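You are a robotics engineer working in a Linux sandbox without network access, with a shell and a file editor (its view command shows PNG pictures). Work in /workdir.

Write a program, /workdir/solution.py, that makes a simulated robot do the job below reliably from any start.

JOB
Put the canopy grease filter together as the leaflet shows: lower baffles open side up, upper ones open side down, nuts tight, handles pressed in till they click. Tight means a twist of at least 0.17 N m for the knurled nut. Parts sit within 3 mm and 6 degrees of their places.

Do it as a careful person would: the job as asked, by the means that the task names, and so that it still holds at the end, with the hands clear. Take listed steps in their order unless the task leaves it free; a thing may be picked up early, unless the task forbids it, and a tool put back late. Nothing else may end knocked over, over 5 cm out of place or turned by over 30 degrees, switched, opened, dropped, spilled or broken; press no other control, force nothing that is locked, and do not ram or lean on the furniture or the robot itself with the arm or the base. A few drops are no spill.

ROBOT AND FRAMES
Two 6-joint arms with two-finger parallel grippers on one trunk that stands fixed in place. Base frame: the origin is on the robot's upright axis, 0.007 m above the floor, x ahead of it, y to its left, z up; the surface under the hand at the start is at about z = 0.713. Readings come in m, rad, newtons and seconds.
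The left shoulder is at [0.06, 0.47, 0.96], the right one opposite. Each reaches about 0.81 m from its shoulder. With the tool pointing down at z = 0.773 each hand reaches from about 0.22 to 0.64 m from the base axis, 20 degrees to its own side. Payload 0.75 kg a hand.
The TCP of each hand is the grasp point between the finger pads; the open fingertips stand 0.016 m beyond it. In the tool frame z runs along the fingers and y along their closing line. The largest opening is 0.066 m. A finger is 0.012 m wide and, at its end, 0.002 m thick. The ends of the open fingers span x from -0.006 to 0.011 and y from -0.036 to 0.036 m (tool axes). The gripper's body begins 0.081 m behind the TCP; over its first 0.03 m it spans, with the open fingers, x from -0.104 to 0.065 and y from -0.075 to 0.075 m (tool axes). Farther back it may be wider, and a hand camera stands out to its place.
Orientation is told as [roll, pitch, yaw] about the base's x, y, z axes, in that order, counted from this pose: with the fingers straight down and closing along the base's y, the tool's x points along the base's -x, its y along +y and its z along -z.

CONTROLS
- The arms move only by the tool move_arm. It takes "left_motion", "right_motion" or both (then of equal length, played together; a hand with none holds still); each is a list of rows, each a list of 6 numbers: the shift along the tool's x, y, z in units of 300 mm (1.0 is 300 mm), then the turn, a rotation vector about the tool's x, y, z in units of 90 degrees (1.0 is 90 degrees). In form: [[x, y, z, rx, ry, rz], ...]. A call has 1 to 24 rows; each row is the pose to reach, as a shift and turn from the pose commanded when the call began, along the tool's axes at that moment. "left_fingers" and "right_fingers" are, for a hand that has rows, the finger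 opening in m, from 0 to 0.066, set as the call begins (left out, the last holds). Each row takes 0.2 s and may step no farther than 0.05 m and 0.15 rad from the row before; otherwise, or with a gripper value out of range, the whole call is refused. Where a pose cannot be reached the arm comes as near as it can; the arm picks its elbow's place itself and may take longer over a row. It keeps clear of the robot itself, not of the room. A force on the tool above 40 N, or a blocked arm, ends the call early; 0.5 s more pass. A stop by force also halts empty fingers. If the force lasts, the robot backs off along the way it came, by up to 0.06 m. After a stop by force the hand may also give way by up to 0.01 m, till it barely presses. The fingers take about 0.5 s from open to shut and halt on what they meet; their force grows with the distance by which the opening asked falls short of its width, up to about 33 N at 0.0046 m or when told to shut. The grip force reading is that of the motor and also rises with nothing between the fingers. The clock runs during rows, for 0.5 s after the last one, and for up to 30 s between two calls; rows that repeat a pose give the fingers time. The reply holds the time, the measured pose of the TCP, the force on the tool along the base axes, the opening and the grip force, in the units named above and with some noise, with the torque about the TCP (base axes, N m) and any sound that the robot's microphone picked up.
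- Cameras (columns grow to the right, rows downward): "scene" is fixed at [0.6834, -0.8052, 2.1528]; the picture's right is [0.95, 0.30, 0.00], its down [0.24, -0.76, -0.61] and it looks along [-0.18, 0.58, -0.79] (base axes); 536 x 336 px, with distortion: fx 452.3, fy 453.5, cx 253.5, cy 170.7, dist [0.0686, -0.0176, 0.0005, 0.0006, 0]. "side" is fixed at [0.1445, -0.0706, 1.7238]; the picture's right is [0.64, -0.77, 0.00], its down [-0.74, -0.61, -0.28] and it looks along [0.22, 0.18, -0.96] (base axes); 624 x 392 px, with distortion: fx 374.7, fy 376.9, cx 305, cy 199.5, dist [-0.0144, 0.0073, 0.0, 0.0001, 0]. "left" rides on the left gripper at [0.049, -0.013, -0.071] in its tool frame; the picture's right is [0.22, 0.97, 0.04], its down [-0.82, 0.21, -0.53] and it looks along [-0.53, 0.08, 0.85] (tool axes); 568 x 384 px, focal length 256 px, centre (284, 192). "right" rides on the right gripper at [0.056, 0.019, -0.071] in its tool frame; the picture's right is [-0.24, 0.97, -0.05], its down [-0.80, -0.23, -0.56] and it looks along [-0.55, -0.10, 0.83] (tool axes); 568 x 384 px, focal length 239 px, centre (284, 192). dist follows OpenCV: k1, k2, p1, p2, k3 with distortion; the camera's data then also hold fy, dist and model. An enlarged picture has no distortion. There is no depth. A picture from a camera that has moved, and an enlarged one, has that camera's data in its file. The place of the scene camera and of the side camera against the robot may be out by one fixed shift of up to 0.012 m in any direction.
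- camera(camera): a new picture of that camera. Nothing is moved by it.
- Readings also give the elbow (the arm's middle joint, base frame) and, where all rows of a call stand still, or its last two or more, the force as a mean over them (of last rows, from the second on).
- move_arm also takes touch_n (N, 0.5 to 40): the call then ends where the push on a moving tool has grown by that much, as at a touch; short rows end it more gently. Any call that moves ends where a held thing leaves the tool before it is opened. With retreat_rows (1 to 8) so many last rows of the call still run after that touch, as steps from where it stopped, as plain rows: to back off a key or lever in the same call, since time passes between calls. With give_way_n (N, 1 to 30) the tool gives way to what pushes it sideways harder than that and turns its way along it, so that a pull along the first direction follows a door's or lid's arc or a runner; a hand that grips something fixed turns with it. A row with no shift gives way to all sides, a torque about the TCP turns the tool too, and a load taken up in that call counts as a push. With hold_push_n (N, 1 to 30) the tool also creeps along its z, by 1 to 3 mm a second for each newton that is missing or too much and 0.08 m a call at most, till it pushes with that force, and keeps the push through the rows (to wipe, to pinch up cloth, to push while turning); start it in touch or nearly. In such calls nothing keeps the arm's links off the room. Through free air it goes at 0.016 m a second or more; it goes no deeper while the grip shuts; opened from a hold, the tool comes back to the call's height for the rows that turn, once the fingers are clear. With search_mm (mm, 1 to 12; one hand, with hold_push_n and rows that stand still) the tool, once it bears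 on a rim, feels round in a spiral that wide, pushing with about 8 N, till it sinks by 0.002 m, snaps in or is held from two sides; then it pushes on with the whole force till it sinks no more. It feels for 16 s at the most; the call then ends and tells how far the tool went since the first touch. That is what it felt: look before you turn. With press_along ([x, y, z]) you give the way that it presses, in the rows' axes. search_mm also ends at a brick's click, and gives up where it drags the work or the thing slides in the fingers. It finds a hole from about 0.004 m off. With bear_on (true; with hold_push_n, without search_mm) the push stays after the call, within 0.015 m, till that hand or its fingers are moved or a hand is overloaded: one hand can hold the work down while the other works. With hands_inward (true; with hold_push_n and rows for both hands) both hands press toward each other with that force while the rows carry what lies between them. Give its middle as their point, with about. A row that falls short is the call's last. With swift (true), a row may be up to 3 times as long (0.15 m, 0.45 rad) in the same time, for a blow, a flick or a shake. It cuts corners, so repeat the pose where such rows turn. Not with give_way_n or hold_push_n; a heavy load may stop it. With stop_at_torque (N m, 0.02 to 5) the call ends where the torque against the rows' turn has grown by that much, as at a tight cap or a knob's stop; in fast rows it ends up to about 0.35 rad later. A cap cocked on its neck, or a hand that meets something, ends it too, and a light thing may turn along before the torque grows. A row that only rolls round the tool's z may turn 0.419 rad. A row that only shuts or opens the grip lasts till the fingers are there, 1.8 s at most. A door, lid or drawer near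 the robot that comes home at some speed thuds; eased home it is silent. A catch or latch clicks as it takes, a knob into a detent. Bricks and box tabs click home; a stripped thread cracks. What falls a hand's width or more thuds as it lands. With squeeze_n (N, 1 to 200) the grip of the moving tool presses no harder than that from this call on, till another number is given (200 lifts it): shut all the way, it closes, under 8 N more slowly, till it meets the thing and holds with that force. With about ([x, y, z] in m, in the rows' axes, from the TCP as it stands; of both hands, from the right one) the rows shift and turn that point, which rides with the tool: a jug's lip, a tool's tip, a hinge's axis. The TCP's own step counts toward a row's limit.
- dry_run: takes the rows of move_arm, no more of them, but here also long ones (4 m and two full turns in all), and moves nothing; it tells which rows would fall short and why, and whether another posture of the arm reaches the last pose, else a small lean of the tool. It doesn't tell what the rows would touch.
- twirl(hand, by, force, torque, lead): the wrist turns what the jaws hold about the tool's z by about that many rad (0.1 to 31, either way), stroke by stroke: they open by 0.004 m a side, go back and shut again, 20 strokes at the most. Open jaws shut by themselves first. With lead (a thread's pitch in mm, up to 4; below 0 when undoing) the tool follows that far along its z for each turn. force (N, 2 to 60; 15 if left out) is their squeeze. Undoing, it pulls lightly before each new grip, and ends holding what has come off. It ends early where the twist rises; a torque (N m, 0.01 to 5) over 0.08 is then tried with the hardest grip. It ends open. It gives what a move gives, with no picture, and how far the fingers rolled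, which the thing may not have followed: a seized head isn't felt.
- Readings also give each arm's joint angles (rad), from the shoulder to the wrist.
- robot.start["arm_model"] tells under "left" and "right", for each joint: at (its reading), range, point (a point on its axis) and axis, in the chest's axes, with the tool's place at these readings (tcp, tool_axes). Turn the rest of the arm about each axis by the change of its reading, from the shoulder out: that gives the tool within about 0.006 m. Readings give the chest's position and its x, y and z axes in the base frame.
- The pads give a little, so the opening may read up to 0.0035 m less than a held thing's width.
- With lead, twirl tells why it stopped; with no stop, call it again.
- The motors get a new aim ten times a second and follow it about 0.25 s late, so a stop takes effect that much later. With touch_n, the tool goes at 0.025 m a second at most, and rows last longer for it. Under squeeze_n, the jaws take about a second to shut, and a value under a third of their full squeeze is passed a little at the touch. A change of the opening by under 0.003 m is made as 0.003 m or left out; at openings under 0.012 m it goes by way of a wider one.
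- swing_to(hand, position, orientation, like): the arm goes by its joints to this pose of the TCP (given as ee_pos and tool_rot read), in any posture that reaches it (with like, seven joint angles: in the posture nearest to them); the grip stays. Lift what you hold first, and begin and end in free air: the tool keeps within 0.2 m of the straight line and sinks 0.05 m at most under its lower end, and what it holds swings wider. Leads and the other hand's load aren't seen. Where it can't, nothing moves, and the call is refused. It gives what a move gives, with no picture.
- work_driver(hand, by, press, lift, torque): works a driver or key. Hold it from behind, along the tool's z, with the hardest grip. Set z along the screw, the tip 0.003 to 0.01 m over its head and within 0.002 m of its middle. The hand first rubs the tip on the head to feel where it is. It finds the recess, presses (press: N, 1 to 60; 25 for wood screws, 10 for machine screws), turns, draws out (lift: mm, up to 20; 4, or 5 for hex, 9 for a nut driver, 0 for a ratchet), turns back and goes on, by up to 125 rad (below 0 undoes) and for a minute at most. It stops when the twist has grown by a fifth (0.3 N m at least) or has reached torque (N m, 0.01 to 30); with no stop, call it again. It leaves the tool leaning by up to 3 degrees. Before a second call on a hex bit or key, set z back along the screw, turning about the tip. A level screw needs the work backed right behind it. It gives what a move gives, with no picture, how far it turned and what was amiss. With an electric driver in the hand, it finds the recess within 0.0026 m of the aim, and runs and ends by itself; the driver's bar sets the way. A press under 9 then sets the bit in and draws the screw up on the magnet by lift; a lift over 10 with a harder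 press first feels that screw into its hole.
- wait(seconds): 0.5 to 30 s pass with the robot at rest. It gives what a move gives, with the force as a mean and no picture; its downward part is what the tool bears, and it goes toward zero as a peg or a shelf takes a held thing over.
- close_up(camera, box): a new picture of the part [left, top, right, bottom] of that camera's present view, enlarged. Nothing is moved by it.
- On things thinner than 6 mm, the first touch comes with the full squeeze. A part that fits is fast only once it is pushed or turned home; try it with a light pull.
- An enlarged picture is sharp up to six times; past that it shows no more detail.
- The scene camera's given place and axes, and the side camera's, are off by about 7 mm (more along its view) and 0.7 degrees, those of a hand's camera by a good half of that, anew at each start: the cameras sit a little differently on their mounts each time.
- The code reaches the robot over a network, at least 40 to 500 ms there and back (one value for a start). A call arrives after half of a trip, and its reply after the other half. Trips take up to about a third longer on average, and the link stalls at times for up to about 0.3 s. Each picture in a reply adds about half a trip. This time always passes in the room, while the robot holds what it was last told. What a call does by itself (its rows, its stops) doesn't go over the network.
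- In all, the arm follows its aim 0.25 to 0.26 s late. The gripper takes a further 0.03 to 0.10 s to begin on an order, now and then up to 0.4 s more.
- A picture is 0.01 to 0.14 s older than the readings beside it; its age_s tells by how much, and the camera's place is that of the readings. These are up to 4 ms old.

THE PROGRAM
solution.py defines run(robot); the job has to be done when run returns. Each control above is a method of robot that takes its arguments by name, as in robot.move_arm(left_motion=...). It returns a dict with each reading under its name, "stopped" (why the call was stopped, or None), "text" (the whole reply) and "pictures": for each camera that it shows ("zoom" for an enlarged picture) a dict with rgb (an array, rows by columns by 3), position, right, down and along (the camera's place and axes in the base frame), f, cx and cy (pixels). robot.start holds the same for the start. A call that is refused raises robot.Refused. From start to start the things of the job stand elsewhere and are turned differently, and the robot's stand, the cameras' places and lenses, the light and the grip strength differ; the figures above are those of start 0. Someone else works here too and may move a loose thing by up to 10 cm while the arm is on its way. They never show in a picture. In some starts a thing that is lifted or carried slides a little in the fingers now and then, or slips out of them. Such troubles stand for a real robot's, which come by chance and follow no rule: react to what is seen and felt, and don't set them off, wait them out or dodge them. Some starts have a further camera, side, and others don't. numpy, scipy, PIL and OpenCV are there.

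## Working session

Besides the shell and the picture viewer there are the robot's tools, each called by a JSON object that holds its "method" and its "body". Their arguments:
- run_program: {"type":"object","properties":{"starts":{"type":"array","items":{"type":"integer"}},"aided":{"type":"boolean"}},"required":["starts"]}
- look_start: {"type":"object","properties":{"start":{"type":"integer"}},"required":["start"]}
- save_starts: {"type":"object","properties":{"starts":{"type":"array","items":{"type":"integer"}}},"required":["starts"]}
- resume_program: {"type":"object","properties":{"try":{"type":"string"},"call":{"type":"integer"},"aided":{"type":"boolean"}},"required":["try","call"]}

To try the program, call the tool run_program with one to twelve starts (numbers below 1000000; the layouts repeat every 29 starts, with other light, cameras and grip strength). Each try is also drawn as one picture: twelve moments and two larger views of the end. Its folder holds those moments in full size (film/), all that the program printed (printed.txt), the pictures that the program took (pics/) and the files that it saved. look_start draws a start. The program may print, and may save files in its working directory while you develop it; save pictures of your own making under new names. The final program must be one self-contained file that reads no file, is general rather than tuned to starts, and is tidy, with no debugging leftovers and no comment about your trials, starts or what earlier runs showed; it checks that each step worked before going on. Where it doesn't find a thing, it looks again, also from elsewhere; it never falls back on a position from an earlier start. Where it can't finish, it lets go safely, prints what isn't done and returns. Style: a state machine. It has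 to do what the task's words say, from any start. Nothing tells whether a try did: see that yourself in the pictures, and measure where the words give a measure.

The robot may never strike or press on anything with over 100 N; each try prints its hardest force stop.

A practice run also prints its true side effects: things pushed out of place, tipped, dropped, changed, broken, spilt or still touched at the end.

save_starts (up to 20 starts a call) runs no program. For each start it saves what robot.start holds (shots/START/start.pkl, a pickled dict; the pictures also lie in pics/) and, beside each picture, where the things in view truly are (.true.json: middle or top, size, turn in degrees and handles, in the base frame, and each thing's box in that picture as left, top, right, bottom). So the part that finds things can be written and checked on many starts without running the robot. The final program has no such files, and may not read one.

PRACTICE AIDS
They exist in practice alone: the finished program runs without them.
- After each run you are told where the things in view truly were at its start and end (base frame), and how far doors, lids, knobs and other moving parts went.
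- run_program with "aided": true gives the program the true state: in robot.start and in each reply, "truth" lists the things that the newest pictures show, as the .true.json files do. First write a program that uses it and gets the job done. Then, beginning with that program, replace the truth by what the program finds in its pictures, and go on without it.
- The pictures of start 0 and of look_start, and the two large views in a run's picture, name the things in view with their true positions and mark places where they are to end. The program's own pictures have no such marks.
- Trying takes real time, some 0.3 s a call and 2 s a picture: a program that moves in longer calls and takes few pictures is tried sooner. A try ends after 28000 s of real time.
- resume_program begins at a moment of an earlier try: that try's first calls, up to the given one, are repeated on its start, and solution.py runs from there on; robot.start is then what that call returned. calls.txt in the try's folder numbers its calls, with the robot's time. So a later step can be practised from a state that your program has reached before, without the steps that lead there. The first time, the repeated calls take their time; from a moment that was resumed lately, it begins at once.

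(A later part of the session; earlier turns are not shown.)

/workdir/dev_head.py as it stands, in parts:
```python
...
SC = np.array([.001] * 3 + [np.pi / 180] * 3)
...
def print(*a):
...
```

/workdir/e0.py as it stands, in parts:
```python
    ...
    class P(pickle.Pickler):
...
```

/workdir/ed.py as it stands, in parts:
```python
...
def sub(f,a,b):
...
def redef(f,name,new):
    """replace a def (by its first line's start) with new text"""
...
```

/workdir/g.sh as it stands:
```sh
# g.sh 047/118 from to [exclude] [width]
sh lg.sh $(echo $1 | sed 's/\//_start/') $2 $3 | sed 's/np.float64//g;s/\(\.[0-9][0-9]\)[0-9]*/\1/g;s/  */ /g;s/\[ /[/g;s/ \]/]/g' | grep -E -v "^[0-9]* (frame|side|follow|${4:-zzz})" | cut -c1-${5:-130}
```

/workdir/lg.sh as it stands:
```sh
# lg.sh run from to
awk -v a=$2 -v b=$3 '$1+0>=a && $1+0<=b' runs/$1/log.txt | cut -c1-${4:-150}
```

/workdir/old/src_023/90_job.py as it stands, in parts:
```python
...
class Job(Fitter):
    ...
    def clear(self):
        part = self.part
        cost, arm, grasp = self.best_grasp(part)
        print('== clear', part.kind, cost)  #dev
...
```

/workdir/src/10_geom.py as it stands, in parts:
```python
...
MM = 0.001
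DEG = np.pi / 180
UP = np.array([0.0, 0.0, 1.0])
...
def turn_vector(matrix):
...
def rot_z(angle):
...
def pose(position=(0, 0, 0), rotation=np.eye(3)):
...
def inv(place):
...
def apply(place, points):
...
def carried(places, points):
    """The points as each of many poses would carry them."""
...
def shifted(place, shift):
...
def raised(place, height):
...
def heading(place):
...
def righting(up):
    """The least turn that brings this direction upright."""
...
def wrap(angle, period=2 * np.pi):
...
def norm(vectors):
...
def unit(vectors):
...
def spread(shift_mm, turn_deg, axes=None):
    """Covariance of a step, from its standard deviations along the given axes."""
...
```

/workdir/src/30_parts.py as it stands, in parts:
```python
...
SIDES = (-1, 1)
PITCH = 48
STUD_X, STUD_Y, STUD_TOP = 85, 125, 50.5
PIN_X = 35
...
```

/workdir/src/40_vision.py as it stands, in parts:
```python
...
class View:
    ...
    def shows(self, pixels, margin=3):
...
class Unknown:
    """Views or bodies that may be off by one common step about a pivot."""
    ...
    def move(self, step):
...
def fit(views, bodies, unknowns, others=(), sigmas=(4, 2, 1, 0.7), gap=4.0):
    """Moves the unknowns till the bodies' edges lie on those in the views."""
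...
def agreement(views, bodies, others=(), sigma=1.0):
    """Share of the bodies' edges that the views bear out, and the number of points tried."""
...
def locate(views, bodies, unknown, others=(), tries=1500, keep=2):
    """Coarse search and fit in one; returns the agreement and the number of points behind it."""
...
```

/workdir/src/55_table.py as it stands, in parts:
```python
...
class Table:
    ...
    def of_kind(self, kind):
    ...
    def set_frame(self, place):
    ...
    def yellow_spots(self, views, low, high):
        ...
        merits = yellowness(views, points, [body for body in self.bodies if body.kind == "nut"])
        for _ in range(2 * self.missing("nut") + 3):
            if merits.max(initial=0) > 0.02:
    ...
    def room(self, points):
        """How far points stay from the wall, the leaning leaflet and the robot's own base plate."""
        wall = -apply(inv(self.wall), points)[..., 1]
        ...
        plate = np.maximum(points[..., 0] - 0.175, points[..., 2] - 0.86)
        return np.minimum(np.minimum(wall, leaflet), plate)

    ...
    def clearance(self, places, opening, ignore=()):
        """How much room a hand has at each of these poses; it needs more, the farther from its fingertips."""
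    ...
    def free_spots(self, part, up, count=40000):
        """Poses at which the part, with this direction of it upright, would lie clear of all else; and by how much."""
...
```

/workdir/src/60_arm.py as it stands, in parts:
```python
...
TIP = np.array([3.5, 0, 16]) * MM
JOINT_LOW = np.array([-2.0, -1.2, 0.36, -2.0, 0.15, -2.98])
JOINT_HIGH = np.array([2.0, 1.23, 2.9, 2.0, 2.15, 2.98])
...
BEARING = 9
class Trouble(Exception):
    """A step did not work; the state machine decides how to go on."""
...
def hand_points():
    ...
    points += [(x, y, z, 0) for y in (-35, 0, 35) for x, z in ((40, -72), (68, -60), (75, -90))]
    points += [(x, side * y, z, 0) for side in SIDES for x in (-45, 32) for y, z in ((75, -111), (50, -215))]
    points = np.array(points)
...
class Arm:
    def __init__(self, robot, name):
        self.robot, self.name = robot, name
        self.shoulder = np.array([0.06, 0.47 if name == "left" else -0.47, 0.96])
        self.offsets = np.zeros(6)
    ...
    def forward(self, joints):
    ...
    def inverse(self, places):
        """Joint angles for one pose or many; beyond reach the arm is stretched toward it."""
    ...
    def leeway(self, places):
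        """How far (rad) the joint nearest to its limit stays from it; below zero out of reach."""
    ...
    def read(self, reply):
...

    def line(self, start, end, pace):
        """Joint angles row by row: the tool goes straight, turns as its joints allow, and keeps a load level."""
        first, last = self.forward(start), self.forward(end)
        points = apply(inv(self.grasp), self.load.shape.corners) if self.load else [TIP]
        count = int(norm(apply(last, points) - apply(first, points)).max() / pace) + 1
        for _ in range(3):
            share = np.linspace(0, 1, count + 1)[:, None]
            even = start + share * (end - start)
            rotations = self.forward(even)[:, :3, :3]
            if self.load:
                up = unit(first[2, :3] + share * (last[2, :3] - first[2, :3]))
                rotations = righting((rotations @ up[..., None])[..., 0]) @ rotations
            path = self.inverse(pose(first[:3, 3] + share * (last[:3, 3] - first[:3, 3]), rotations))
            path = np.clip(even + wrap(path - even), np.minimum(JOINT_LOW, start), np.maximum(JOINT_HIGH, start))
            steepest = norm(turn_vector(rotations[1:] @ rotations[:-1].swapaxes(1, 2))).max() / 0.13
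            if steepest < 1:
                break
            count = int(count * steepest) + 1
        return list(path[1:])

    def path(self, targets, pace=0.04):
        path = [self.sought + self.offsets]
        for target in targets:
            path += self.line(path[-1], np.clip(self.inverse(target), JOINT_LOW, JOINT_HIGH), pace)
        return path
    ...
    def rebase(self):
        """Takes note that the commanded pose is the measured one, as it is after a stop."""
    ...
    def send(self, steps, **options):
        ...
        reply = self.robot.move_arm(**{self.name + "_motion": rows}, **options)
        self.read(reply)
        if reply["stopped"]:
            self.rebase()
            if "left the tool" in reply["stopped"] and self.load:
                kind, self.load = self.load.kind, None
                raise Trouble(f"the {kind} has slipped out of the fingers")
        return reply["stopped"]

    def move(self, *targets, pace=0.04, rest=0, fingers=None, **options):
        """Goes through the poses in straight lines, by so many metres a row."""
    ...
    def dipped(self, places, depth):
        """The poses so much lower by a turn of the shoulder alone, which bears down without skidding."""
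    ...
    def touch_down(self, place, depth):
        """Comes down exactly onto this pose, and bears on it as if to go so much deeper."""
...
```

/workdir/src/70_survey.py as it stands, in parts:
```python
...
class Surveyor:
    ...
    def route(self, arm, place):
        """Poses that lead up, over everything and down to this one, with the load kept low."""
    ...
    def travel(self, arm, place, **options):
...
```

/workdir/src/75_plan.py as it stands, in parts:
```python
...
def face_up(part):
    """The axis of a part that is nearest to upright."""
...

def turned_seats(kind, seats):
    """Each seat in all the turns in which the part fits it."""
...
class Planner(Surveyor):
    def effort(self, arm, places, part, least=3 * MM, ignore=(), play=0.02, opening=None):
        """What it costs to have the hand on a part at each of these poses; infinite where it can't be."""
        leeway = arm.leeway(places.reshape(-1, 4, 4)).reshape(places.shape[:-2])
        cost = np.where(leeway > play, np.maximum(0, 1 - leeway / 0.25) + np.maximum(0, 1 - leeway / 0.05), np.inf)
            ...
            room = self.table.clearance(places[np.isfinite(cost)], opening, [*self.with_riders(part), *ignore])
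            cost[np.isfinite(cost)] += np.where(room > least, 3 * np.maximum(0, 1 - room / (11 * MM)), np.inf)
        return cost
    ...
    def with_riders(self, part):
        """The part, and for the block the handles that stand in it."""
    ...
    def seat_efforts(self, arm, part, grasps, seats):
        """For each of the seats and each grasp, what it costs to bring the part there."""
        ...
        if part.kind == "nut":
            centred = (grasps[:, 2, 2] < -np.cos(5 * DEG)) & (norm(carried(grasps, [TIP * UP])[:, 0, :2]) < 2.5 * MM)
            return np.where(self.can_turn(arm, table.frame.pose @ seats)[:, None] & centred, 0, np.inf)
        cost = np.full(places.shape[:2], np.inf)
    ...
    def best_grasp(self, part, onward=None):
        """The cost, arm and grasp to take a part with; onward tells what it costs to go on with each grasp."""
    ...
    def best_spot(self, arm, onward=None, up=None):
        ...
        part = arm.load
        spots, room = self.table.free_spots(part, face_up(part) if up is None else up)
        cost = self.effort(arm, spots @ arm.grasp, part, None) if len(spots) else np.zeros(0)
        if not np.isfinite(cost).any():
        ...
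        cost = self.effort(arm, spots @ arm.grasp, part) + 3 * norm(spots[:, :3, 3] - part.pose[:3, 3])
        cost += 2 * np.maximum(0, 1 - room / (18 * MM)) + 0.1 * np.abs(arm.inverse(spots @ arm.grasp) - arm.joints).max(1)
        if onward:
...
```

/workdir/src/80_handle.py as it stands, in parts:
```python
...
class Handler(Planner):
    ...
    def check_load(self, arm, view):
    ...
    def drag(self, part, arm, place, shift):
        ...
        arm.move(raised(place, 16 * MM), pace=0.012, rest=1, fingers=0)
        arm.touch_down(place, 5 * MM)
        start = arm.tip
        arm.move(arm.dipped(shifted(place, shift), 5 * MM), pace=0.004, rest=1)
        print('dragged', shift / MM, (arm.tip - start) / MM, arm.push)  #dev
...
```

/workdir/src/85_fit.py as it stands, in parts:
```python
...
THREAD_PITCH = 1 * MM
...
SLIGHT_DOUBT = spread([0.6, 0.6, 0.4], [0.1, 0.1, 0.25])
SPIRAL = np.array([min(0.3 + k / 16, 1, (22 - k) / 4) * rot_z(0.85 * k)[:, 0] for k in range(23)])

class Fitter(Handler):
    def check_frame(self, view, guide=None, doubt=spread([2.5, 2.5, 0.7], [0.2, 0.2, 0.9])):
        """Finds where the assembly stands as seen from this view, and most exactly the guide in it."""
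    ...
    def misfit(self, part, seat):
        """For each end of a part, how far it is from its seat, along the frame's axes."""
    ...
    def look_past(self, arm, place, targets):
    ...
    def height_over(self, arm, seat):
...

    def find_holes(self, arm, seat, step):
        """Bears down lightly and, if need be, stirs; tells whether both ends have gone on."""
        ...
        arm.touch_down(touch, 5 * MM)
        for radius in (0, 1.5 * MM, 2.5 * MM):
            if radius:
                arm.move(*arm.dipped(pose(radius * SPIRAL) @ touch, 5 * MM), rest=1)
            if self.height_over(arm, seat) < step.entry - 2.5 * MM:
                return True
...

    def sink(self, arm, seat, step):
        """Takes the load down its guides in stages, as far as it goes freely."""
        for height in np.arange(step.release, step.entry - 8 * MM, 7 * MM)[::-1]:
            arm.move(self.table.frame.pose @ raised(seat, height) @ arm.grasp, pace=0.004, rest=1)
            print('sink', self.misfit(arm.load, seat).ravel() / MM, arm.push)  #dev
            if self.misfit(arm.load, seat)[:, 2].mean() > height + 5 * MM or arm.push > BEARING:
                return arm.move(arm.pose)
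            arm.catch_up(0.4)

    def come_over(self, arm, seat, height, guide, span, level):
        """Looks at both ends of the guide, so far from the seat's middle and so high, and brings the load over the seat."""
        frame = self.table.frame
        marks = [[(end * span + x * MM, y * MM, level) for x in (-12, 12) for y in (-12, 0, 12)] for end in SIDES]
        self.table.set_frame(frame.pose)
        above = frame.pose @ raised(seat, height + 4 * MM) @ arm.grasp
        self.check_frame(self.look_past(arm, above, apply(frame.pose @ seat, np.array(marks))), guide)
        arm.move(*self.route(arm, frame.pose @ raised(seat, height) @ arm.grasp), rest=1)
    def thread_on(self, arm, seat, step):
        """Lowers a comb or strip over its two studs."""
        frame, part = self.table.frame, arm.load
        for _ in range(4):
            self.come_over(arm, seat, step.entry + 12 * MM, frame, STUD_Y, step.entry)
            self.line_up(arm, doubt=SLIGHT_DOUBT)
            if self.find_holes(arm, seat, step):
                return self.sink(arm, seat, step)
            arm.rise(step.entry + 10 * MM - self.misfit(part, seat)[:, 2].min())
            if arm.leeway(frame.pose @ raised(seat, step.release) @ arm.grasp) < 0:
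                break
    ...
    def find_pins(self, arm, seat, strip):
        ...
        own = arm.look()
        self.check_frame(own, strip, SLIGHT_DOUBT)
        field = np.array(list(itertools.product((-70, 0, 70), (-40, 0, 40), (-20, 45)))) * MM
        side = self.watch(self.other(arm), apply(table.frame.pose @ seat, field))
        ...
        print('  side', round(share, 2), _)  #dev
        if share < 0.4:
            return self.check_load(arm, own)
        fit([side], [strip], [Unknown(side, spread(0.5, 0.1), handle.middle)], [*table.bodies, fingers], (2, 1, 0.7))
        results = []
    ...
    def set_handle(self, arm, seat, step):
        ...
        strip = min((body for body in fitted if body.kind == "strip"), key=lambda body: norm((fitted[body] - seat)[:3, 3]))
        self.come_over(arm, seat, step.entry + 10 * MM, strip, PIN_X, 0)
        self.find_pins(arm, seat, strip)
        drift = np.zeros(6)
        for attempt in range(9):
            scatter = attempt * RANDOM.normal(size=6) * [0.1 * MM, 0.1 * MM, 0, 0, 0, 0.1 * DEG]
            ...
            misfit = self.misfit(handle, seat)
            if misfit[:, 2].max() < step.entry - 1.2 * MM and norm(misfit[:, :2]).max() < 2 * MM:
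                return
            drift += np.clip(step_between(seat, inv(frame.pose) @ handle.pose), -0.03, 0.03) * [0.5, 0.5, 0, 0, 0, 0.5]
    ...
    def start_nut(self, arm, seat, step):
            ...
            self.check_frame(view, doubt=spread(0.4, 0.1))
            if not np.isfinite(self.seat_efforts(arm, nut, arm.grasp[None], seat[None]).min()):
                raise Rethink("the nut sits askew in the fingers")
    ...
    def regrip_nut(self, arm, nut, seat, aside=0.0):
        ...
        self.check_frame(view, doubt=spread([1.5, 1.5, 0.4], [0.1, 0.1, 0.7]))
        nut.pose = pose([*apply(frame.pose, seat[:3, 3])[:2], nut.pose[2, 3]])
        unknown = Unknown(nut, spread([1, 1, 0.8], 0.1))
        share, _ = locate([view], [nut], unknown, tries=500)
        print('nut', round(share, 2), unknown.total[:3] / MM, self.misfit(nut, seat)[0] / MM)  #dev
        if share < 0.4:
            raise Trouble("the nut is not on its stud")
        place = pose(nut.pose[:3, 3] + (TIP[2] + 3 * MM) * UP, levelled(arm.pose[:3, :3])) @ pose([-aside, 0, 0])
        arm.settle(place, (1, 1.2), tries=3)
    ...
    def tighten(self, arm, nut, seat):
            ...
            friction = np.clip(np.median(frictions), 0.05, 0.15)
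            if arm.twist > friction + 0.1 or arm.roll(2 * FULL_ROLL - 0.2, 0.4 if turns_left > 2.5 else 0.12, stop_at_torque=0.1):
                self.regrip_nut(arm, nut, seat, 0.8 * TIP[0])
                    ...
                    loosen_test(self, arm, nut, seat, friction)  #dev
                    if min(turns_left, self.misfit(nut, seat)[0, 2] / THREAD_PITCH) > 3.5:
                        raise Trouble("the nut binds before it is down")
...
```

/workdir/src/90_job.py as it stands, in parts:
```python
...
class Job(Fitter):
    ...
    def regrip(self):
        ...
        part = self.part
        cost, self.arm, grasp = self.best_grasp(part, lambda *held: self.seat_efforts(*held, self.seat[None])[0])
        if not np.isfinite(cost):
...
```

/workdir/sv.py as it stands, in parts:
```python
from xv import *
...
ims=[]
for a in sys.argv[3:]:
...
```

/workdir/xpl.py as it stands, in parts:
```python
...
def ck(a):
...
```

View /workdir/tmp/a.png

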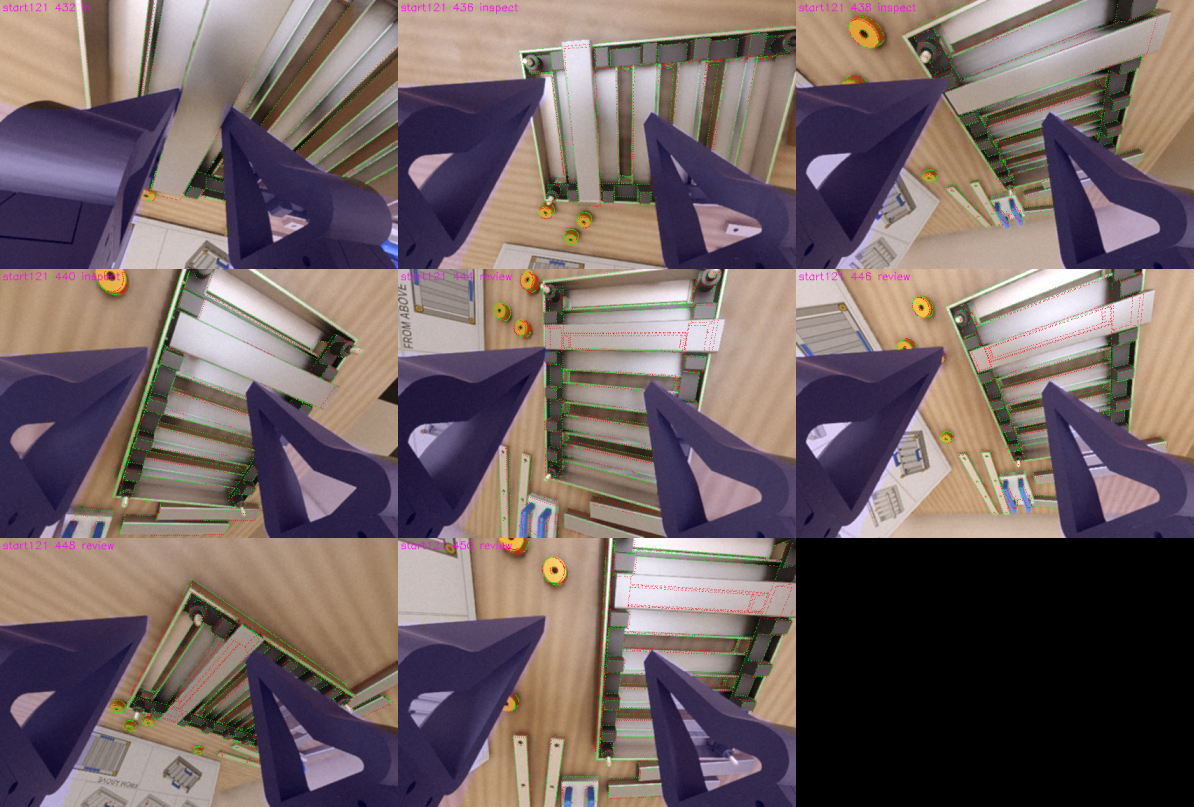

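```bash
cd /workdir && sh g.sh 047/121 415 432 'zzz' | cut -c1-130 | tail -7; sh g.sh 047/121 440 452 | tail -3; python sv.py 3 0.7 047/121:416-428
```

```text
418 confirm baffle 0.86 [-0.54 -0.21 -1.3 -0.3 0.09 0.04]
423 take left baffle room 15.8 (2, array([0.78, 1.44])) (0, array([1.89, 0.32])) w 29.4 2.5 [0.56 -0.68 0.14 0.13 -0.11 0.01]
425 load [0.69 0.82] 157 [3.09 0.16 2.23 2.79 -0.33 -0.08]
428 load [0.78 0.75] 111 [-0.2 -0.53 -0.69 0.26 0.13 0.5]
431 lower (1, array([1.31, 1.61])) [0.3 0.37 2.85 0.29 -0.3 4.4] 5.3
432 load [0.77 0.74] 157 [0.26 0.03 0.02 0.32 -0.17 0.31]
432 in [0.51 0.95 2.87 0.5 -0.86 3.58]
440 inspect baffle 0.64 574 [0.74 -0.83 6.16 0.65 -0.99 0.06] 0.1
440 Setback: the baffle does not lie in its seat
```

View /workdir/tmp/a.png

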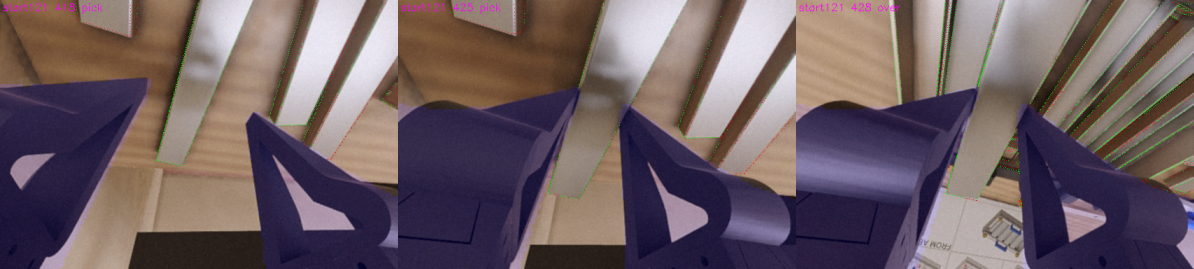

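```bash
cd /workdir && for s in 116 117 119 120 123 125; do grep -B9 "inspect strip" runs/047_start$s/log.txt | grep -E "  in |sink|inspect" | sed 's/\(\.[0-9]\)[0-9]*/\1/g;s/  */ /g;s/\[ /[/g;s/ \]/]/g;s/strip //' | awk -v s=$s '{$1=""; printf "%s", $0} /inspect/{print " " s}'; done | sed 's/.* in \[/in [/' | cut -c1-190
```

```text
in [-1.1 1.0 11.3 -1.3 1.0 13.2] sink [0.4 0.0 4.6 0.4 0.0 4.1] 3.4 inspect 0.5 759 [2.1 1.3 -1.3 2.1 1.3 -2.0] -1.9 116
in [-0.4 1.8 8.1 -0.4 1.8 10.9] sink [1.4 0.0 5.1 1.1 0.0 5.4] 18.3 inspect 0.7 878 [0.0 0.1 7.6 0.1 0.1 6.9] 1.0 116
in [-0.9 1.4 9.7 -0.0 1.4 12.3] sink [0.7 0.0 4.6 1.1 0.0 5.5] 13.0 inspect 0.5 848 [-1.7 -0.1 -5.6 -1.0 -0.1 -6.6] 0.2 116
in [-1.1 1.1 12.2 -2.2 1.1 9.5] sink [-0.9 1.2 5.6 -0.9 1.2 4.7] 6.0 inspect 0.8 796 [-0.7 1.0 4.9 0.1 1.0 0.3] 0.7 117
in [-1.0 1.1 11.7 -1.4 1.1 10.4] sink [-0.6 0.6 2. -1.5 0.6 0.9] 3.1 inspect 0.8 834 [-0.4 0.9 -1.0 -0.4 0.9 -0.3] 0.3 117
in [-1.0 1.3 9.7 -0.8 1.3 11.9] sink [-0.6 0.6 3.3 -0.5 0.6 2.9] 5.1 inspect 0.7 994 [-1.0 1.0 0.4 -0.8 1.0 -0.0] 1.4 117
in [-1.2 0.6 11.6 -0.7 0.6 11.4] sink [0.0 1.0 1.5 0.6 1.0 1.5] 1.8 inspect 0.7 761 [1.5 0. -3.6 2.0 -0. -4.6] -1.1 119
in [-0.9 1.4 11.5 -0.9 1.5 6.9] sink [0.2 0.0 2.9 0.2 0.0 1.8] 10.3 inspect 0.8 1106 [0.6 0.1 5.0 0.4 0.1 0.9] -0.3 119
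in [-0.3 1.0 11.6 -1.0 1.0 8.6] sink [0.1 -0.6 4.6 0.8 -0.6 4.2] 10.5 inspect 0.7 882 [0.6 -0.6 4.7 0.7 -0.6 5.1] -0.4 119
in [-0.4 2.4 11.1 -1.7 2.4 9.4] sink [0.8 0.2 0.5 -0.1 0.2 0.7] 3.8 inspect 0.7 963 [-0.5 0.4 2.0 -0.3 0.4 1.8] 0.5 119
in [-0.1 0.8 10.4 -0.1 0.8 11.3] sink [-0.6 0.8 1.3 0.4 0.8 2.1] 2.8 inspect 0.8 997 [-0.6 0.6 0.0 -0.3 0.6 0.1] 0.6 120
in [-0.1 0.4 12.6 -0.3 0.4 12.8] sink [1.7 -0.5 3.2 1.0 -0.5 2.8] 6.8 inspect 0.9 1077 [0.4 -0.9 0.4 0.7 -0.8 5.3] -0.7 120
 inspect 0.8 943 [0.6 -0.6 5.0 0.6 -0.7 -0.3] 0.6 120
in [-1.6 1.5 11.0 -0.7 1.5 11.9] sink [0.7 1.0 3.3 1.2 1.0 3.8] 3.1 inspect 0.8 967 [0.5 0.3 5.9 0.3 0.2 0.8] 0.6 120
in [-1.1 1.5 10.4 -1.3 1.5 10.2] sink [0.0 0.4 0.4 0.0 0.4 -0.1] 3.2 inspect 0.8 817 [0.3 -0.3 0.6 0.0 -0.3 0.4] -0.5 120
in [-1.1 0.1 9.7 -0.8 0.1 12.3] sink [0.4 -0.4 3.2 1.1 -0.4 2.6] 0.8 inspect 0.9 916 [0.4 -0.2 -0.2 0.4 -0.2 -0.7] 0.0 123
in [-0.5 1.8 11.2 0.3 1.8 9.5] sink [0.1 1.2 3.0 1.2 1.2 2.6] 3.6 inspect 0.8 931 [0.4 0.2 0.4 1.1 0.3 4.6] -0.7 123
in [-1.0 1.4 11.5 0. 1.4 10.7] sink [-0.0 0.6 3.0 0.5 0.6 2.5] 13.6 inspect 0.8 1078 [-0.1 0.4 2.5 0.7 0.4 5.8] 0.0 123
in [-0.9 1.0 10.6 -0.7 1.0 11.4] sink [-0.8 -0.1 2.0 0.8 -0.1 1.9] 1.7 inspect 0.8 1009 [-0.3 -0.4 0.5 0.7 -0.4 0.2] -0.9 123
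in [-0.7 1.0 11.7 -1.0 1.0 11.0] sink [1.0 1.3 5.5 0.6 1.3 4.9] 5.5 inspect 0.8 797 [0.7 0.7 4.8 1.0 0.7 5.0] 0.9 125
in [-0.5 -0.1 11.8 -1.8 -0.2 11.4] sink [1.6 -0.2 4.4 0.0 -0.2 4.6] 5.9 inspect 0.7 903 [0.4 -1.2 4.5 0.3 -1.2 3.5] 0.4 125
in [-0.7 0.5 10.9 -0.2 0.5 11.7] sink [-0.0 -0.0 2.1 0.2 -0.0 2.2] 1.6 inspect 0.6 955 [1.0 -0.0 0.0 1.0 -0.0 1.1] -1.4 125
in [-0.8 0.7 13.0 -1.8 0.7 11.7] sink [0.3 -0.3 2.0 -0.5 -0.3 1.6] 1.8 inspect 0.8 979 [-0.7 0.0 0.2 0.0 0.0 -0.0] 0.5 125
```

```bash
cd /workdir && cat > /tmp/p.py <<'EOF'
import sys; sys.path.insert(0,'.')
from ed import *
# --- nuts
sub(75,'''def turned_seats(kind, seats):''','''def centred(grasps):
    """Whether a nut lies square on the tool's axis in each of these grasps."""
    return (grasps[:, 2, 2] < -np.cos(5 * DEG)) & (norm(carried(grasps, [TIP * UP])[:, 0, :2]) < 2.5 * MM)


def turned_seats(kind, seats):''')
sub(75,'''            centred = (grasps[:, 2, 2] < -np.cos(5 * DEG)) & (norm(carried(grasps, [TIP * UP])[:, 0, :2]) < 2.5 * MM)
''','')
sub(75,'[:, None] & centred, 0, np.inf)','[:, None] & centred(grasps), 0, np.inf)')
sub(85,'''            if not np.isfinite(self.seat_efforts(arm, nut, arm.grasp[None], seat[None]).min()):''','''            if not centred(arm.grasp[None])[0]:''')
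sub(90,'''self.best_grasp(part, lambda *held: self.seat_efforts(*held, self.seat[None])[0])''','self.best_grasp(part)')
sub(85,'''        nut.pose = pose([*apply(frame.pose, seat[:3, 3])[:2], nut.pose[2, 3]])
''','''        stud = apply(frame.pose, seat[:3, 3])[:2]
        nut.pose = pose([*stud, nut.pose[2, 3]])
''')
sub(85,'''        print('nut', round(share, 2), unknown.total''','''        sight = nut.middle - view.pose[:3, 3]
        nut.pose = shifted(nut.pose, 0.6 * sight * ((stud - nut.pose[:2, 3]) @ sight[:2]) / (sight[:2] @ sight[:2]))
        print('nut', round(share, 2), unknown.total''')
sub(85,'unknown = Unknown(nut, spread([1, 1, 0.8], 0.1))','unknown = Unknown(nut, spread(1.2, 0.1))')
sub(85,'(TIP[2] + 3 * MM) * UP, levelled','(TIP[2] + 4.5 * MM) * UP, levelled')
sub(85,'0.4 if turns_left > 2.5 else','0.4 if turns_left > 1.2 else')
sub(85,'/ THREAD_PITCH) > 3.5:','/ THREAD_PITCH) > 3:')
# --- bolder after misses, deeper drag
sub(75,'''    def effort(self, arm, places, part, least=3 * MM, ignore=(), play=0.02, opening=None):
        """What it costs to have the hand on a part at each of these poses; infinite where it can't be."""''','''    def effort(self, arm, places, part, least=3 * MM, ignore=(), play=0.02, opening=None):
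        """What it costs to have the hand on a part at each of these poses; infinite where it can't be.
        The least room that the hand is given shrinks as tries fail."""''')
sub(75,'np.where(room > least, 3 *','np.where(room > least - 0.8 * MM * min(len(self.misses), 4), 3 *')
sub(80,'''        arm.touch_down(place, 5 * MM)
        start = arm.tip
        arm.move(arm.dipped(shifted(place, shift), 5 * MM), pace=0.004, rest=1)''','''        depth = min(4 + 3 * len(self.misses), 13) * MM
        arm.touch_down(place, depth)
        start = arm.tip
        arm.move(arm.dipped(shifted(place, shift), depth), pace=0.004, rest=1)''')
# --- arm
sub(60,'for y, z in ((75, -111), (50, -215))]','for y, z in ((75, -111), (60, -145), (50, -180), (50, -215))]')
sub(55,'''        return np.minimum(np.minimum(wall, leaflet), plate)''','''        shoulder = np.hypot(points[..., 0] - SHOULDER[0], np.abs(points[..., 1]) - SHOULDER[1]) - 0.075
        return np.minimum(np.minimum(wall, leaflet), np.minimum(plate, shoulder))''')
sub(55,"the leaning leaflet and the robot's own base plate.","the leaning leaflet, and the robot's own base plate and shoulders.")
sub(55,'''KIT = {''','''SHOULDER = np.array([0.06, 0.47, 0.96])
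KIT = {''')
sub(60,'''np.array([0.06, 0.47 if name == "left" else -0.47, 0.96])''','''SHOULDER * [1, 1 if name == "left" else -1, 1]''')
redef(60,'line','''
    def line(self, start, end, pace):
        """Joint angles row by row: the tool goes straight, turns as its joints allow, and keeps a load level.
        Where the wrist would have to flip for that, the joints simply turn evenly."""
        first, last = self.forward(start), self.forward(end)
        points = apply(inv(self.grasp), self.load.shape.corners) if self.load else [TIP]
        count = int(max(norm(apply(last, points) - apply(first, points)).max() / pace, np.abs(end - start).max() / 0.25)) + 1
        for attempt in range(3):
            share = np.linspace(0, 1, count + 1)[:, None]
            even = start + share * (end - start)
            rotations = self.forward(even)[:, :3, :3]
            if self.load:
                up = unit(first[2, :3] + share * (last[2, :3] - first[2, :3]))
                rotations = righting((rotations @ up[..., None])[..., 0]) @ rotations
            path = self.inverse(pose(first[:3, 3] + share * (last[:3, 3] - first[:3, 3]), rotations))
            path = np.clip(even + wrap(path - even), np.minimum(JOINT_LOW, start), np.maximum(JOINT_HIGH, start))
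            if np.abs(np.diff(path, axis=0)).max() > 1.5:
                return list(even[1:])
            steepest = norm(turn_vector(rotations[1:] @ rotations[:-1].swapaxes(1, 2))).max() / 0.13
            if steepest < 1:
                break
            count = int(count * min(steepest, 4)) + 1
        return list(path[1:])
'''.replace('for attempt in','for _ in'))
sub(60,'''        self.read(reply)
        if reply["stopped"]:
            self.rebase()
            if "left the tool" in reply["stopped"] and self.load:
                kind, self.load = self.load.kind, None
                raise Trouble(f"the {kind} has slipped out of the fingers")
        return reply["stopped"]''','''        self.read(reply)
        short = re.findall(r"short by ([\\d.]+) m and ([\\d.]+) rad", reply["text"])
        stopped = reply["stopped"] or any(float(way) > 0.015 or float(angle) > 0.1 for way, angle in short) and "fell short"
        if stopped:
            self.rebase()
            if "left the tool" in stopped and self.load:
                kind, self.load = self.load.kind, None
                raise Trouble(f"the {kind} has slipped out of the fingers")
        return stopped''')
# --- studs
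sub(85,'''SPIRAL = np.array([min(0.3 + k / 16, 1, (22 - k) / 4) * rot_z(0.85 * k)[:, 0] for k in range(23)])''',
'''TO_AND_FRO = np.array([np.sin(k * 8 * np.pi / 23) * rot_z(k * np.pi / 23)[:, 0] for k in range(1, 24)])''')
sub(30,'STUD_X, STUD_Y, STUD_TOP = 85, 125, 50.5','STUD_X, STUD_Y, STUD_TOP, THREAD_END = 85, 125, 50.5, 40')
sub(85,'''        for radius in (0, 1.5 * MM, 2.5 * MM):
            if radius:
                arm.move(*arm.dipped(pose(radius * SPIRAL) @ touch, 5 * MM), rest=1)
''','''        for radius in (0, 2 * MM, 3.2 * MM):
            if radius:
                self.stir(arm, touch, radius)
''')
sub(85,'''    def find_holes(self''','''    def stir(self, arm, touch, radius):
        """Bears down lightly at this pose and goes to and fro in all directions."""
        arm.move(*arm.dipped(pose(radius * TO_AND_FRO) @ touch, 5 * MM), rest=1)

    def find_holes(self''')
redef(85,'sink','''
    def sink(self, arm, seat, step):
        """Takes the load down the studs, and works it over the ledge where their threads end."""
        frame, ledge = self.table.frame, THREAD_END * MM - seat[2, 3]
        arm.move(frame.pose @ raised(seat, ledge - 2 * MM) @ arm.grasp, pace=0.004, rest=1)
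        for radius in (2 * MM, 3 * MM, 2.5 * MM):
            self.stir(arm, frame.pose @ raised(seat, ledge - 2 * MM) @ arm.grasp, radius)
            if self.height_over(arm, seat) < ledge - 2.5 * MM:
                break
        for height in np.arange(step.release, ledge - 8 * MM, 7 * MM)[::-1]:
            arm.move(frame.pose @ raised(seat, height) @ arm.grasp, pace=0.004, rest=1)
            print('sink', self.misfit(arm.load, seat).ravel() / MM, arm.push)  #dev
            if self.misfit(arm.load, seat)[:, 2].mean() > height + 5 * MM or arm.push > BEARING:
                break
        arm.move(arm.pose)
''')
# --- handles
redef(85,'come_over','')
sub(85,'''        frame, part = self.table.frame, arm.load
        for _ in range(4):
            self.come_over(arm, seat, step.entry + 12 * MM, frame, STUD_Y, step.entry)
''','''        frame, part = self.table.frame, arm.load
        studs = np.array([[(end * STUD_Y + x, y, step.entry / MM) for x in (-12, 12) for y in (-12, 0, 12)] for end in SIDES]) * MM
        for _ in range(4):
            self.table.set_frame(frame.pose)
            above = frame.pose @ raised(seat, step.entry + 16 * MM) @ arm.grasp
            self.check_frame(self.look_past(arm, above, apply(frame.pose @ seat, studs)))
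            arm.move(*self.route(arm, frame.pose @ raised(seat, step.entry + 12 * MM) @ arm.grasp), rest=1)
''')
sub(85,'''        self.come_over(arm, seat, step.entry + 10 * MM, strip, PIN_X, 0)
''','''        self.travel(arm, frame.pose @ raised(seat, step.entry + 12 * MM) @ arm.grasp)
''')
redef(85,'check_frame','''
    def sees_frame(self, view, guide=None, doubt=spread([2.5, 2.5, 0.7], [0.2, 0.2, 0.9])):
        """Finds where the assembly stands as seen from this view, and most exactly the guide in it; tells if it shows."""
        table, before = self.table, self.table.frame.pose
        unknown = Unknown(table.assembly, doubt)
        share, count = locate([view], table.assembly, unknown, table.parts, 500)
        fine = Unknown(table.assembly, spread(0.5, [0.1, 0.1, 0.2]))
        fit([view], [guide or table.frame], [fine], table.bodies, (2, 1, 0.7))
        print('frame', round(share, 2), count, unknown.total / SC, fine.total / SC, np.array(agreement([view], [guide or table.frame], table.bodies)))  #dev
        if share > 0.36 and count > 60:
            return True
        table.set_frame(before)
        return False

    def check_frame(self, view, **options):
        if not self.sees_frame(view, **options):
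            raise Trouble("the frame is not where it was")
''')
sub(85,'''        self.check_frame(own, strip, SLIGHT_DOUBT)
''','''        seen = self.sees_frame(own, strip)
''')
sub(85,'''        if share < 0.4:
            return self.check_load(arm, own)
        fit([side]''','''        if share < 0.4 and not seen:
            raise Trouble("the frame is not where it was")
        if share < 0.4:
            return self.check_load(arm, own)
        fit([side]''')
sub(85,'''            if misfit[:, 2].max() < step.entry - 1.2 * MM and norm(misfit[:, :2]).max() < 2 * MM:
''','''            if np.clip(step.entry - misfit[:, 2].max() + 0.3 * MM, 0, 2.5 * MM) > max(norm(misfit[:, :2]).max(), 0.7 * MM):
''')
sub(75,'''        spots, room = self.table.free_spots(part, face_up(part) if up is None else up)
''','''        if up is None:
            by_a_post = part.kind == "handle" and abs(arm.grasp[0, 1]) > 0.7
            up = np.array([0, -np.sign(arm.grasp[1, 2]), 0]) if by_a_post else face_up(part)
        may_topple = np.abs(up).max() < 0.99 or part.kind == "handle" and up[2] != 0
        spots, room = self.table.free_spots(part, up)
''')
sub(75,'''        cost += 2 * np.maximum(0, 1 - room / (18 * MM)) + 0.1''','''        cost += np.maximum(0, (50 if may_topple else 18) * MM - room) / (9 * MM) + 0.1''')
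EOF
python /tmp/p.py; head -20 src/10_geom.py; cat > /tmp/t.py <<'EOF'
import sys; sys.path.insert(0,'.')
from xpl import *
J,n=ck('047/127:64');T=J.table;p=T.of_kind('block')[0]
c,a,g=J.best_grasp(p);print(c,a.name,g[:3,2],g[:3,1]);p.riders={r:inv(p.pose)@r.pose for r in J.with_riders(p)[1:]};a.load,a.grasp,a.opening=p,g,.0595
S,room=T.free_spots(p,face_up(p));print(len(S));P=S@g
cl=T.clearance(P,.06,J.with_riders(p))
for k in np.argsort(-cl)[:6]: print(S[k,:2,3]/MM,round(heading(S[k])/DEG),round(room[k]/MM),round(a.leeway(P[k]),2),round(cl[k]/MM,1))
EOF
python /tmp/t.py
```

```text
import collections
import copy
import functools
import itertools

import cv2
import numpy as np
from scipy.linalg import block_diag
from scipy.spatial.transform import Rotation

cv2.setNumThreads(1)

MM = 0.001
DEG = np.pi / 180
UP = np.array([0.0, 0.0, 1.0])
RANDOM = np.random.default_rng(0)


# ---------------------------------------------------------------------------
# Rigid motions. A pose is a 4 x 4 matrix; a step is a shift and a rotation
0.0 left [ 0.  0. -1.] [0. 1. 0.]
42
[575.17 134.3 ] 166 6 -0.19 2.0
[570.89 131.76] 175 8 -0.19 0.7
[573.23 146.02] -168 7 -0.14 0.5
[257.33 230.6 ] -84 10 0.28 -0.4
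[258.83 211.11] 86 11 0.31 -1.0
[255.44 221.34] -87 13 0.3 -1.0
```

```bash
cd /workdir; ls; wc -l src/*.py; cat mk.sh; cat src/e5.py 2>/dev/null || cat e5.py; cat ed.py
```

```text
dev_head.py
dev_tail.py
dims.pkl
e0.py
e10.py
e3.py
e4.py
e5.py
e6.py
e7.py
e8.py
e9.py
ed.py
fitdims.py
g.sh
lb.sh
lg.sh
lib0.py
lp.sh
mk.sh
mkx.sh
mont.py
old
pics
resume.txt
runs
shots
show.py
showlog.py
solution.py
src
start0
sv.py
t13.py
t14.py
t15.py
t16.py
t17.py
t18.py
t19.py
t20.py
t21.py
t22.py
t23.py
t24.py
t25.py
t26.py
t27.py
t28.py
t29.py
t30.py
t31.py
t32.py
t33.py
t34.py
t35.py
t36.py
tmp
xarm.py
xbase.py
xcalls.py
xck.py
xcrop.py
xdims.py
xdrop.py
xdry.py
xfr.py
xh.py
xhd.py
xhl.py
xkin.py
xnd.py
xnut.py
xnut2.py
xpl.py
xplot.py
xrev.py
xsn.py
xtxt.py
xv.py
   126 src/10_geom.py
   139 src/20_shape.py
    98 src/30_parts.py
   315 src/40_vision.py
   196 src/50_find.py
   292 src/55_table.py
   309 src/60_arm.py
   183 src/70_survey.py
   239 src/75_plan.py
   117 src/80_handle.py
   328 src/85_fit.py
   265 src/90_job.py
  2607 total
cat dev_head.py src/*.py dev_tail.py e0.py "$@" > solution.py
MORE = 1
def main(robot):
    J, state = begin(robot)
    J.__dict__.setdefault('setbacks', 0); J.__dict__.setdefault('moves', 0); J.views = J.views or []
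    out = []; stop = len(J.table.fitted) + MORE if robot.start["t"] > 1 else 99
    while state:
        try: state = state()
        except (Trouble, robot.Refused) as t:
            out.append('%d %s' % (DEV['n'], ('DROP ' + J.part.kind) if 'slipped' in str(t) else str(t)[4:44])); state = J.after(t)
            if len(out) > 24 or J.setbacks > 7 or len(J.table.fitted) >= stop: state = J.report
        if len(J.table.fitted) >= stop and state and state.__name__ == 'choose': state = J.finish
        if state and state.__name__ in ('choose', 'review'): snap(); checkpoint(J, state)
    builtins.print('; '.join(out)); builtins.print('FITTED', len(J.table.fitted))
import glob
def F(n): return glob.glob(f'src/{n}_*.py')[0] if isinstance(n,int) else n
def sub(f,a,b):
    f=F(f);s=open(f).read(); assert s.count(a)==1,(f,s.count(a),a); open(f,'w').write(s.replace(a,b))
def redef(f,name,new):
    """replace a def (by its first line's start) with new text"""
    f=F(f);L=open(f).read().split('\n');i=[k for k,l in enumerate(L) if l.lstrip().startswith('def %s('%name)];assert len(i)==1,(name,i);i=i[0]
    ind=len(L[i])-len(L[i].lstrip());j=i+1
    while j<len(L) and (not L[j].strip() or len(L[j])-len(L[j].lstrip())>ind): j+=1
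    k=j
    while not L[j-1].strip(): j-=1
    L[i:(j if new else k)]=new.strip('\n').split('\n') if new else [];open(f,'w').write('\n'.join(L))
```

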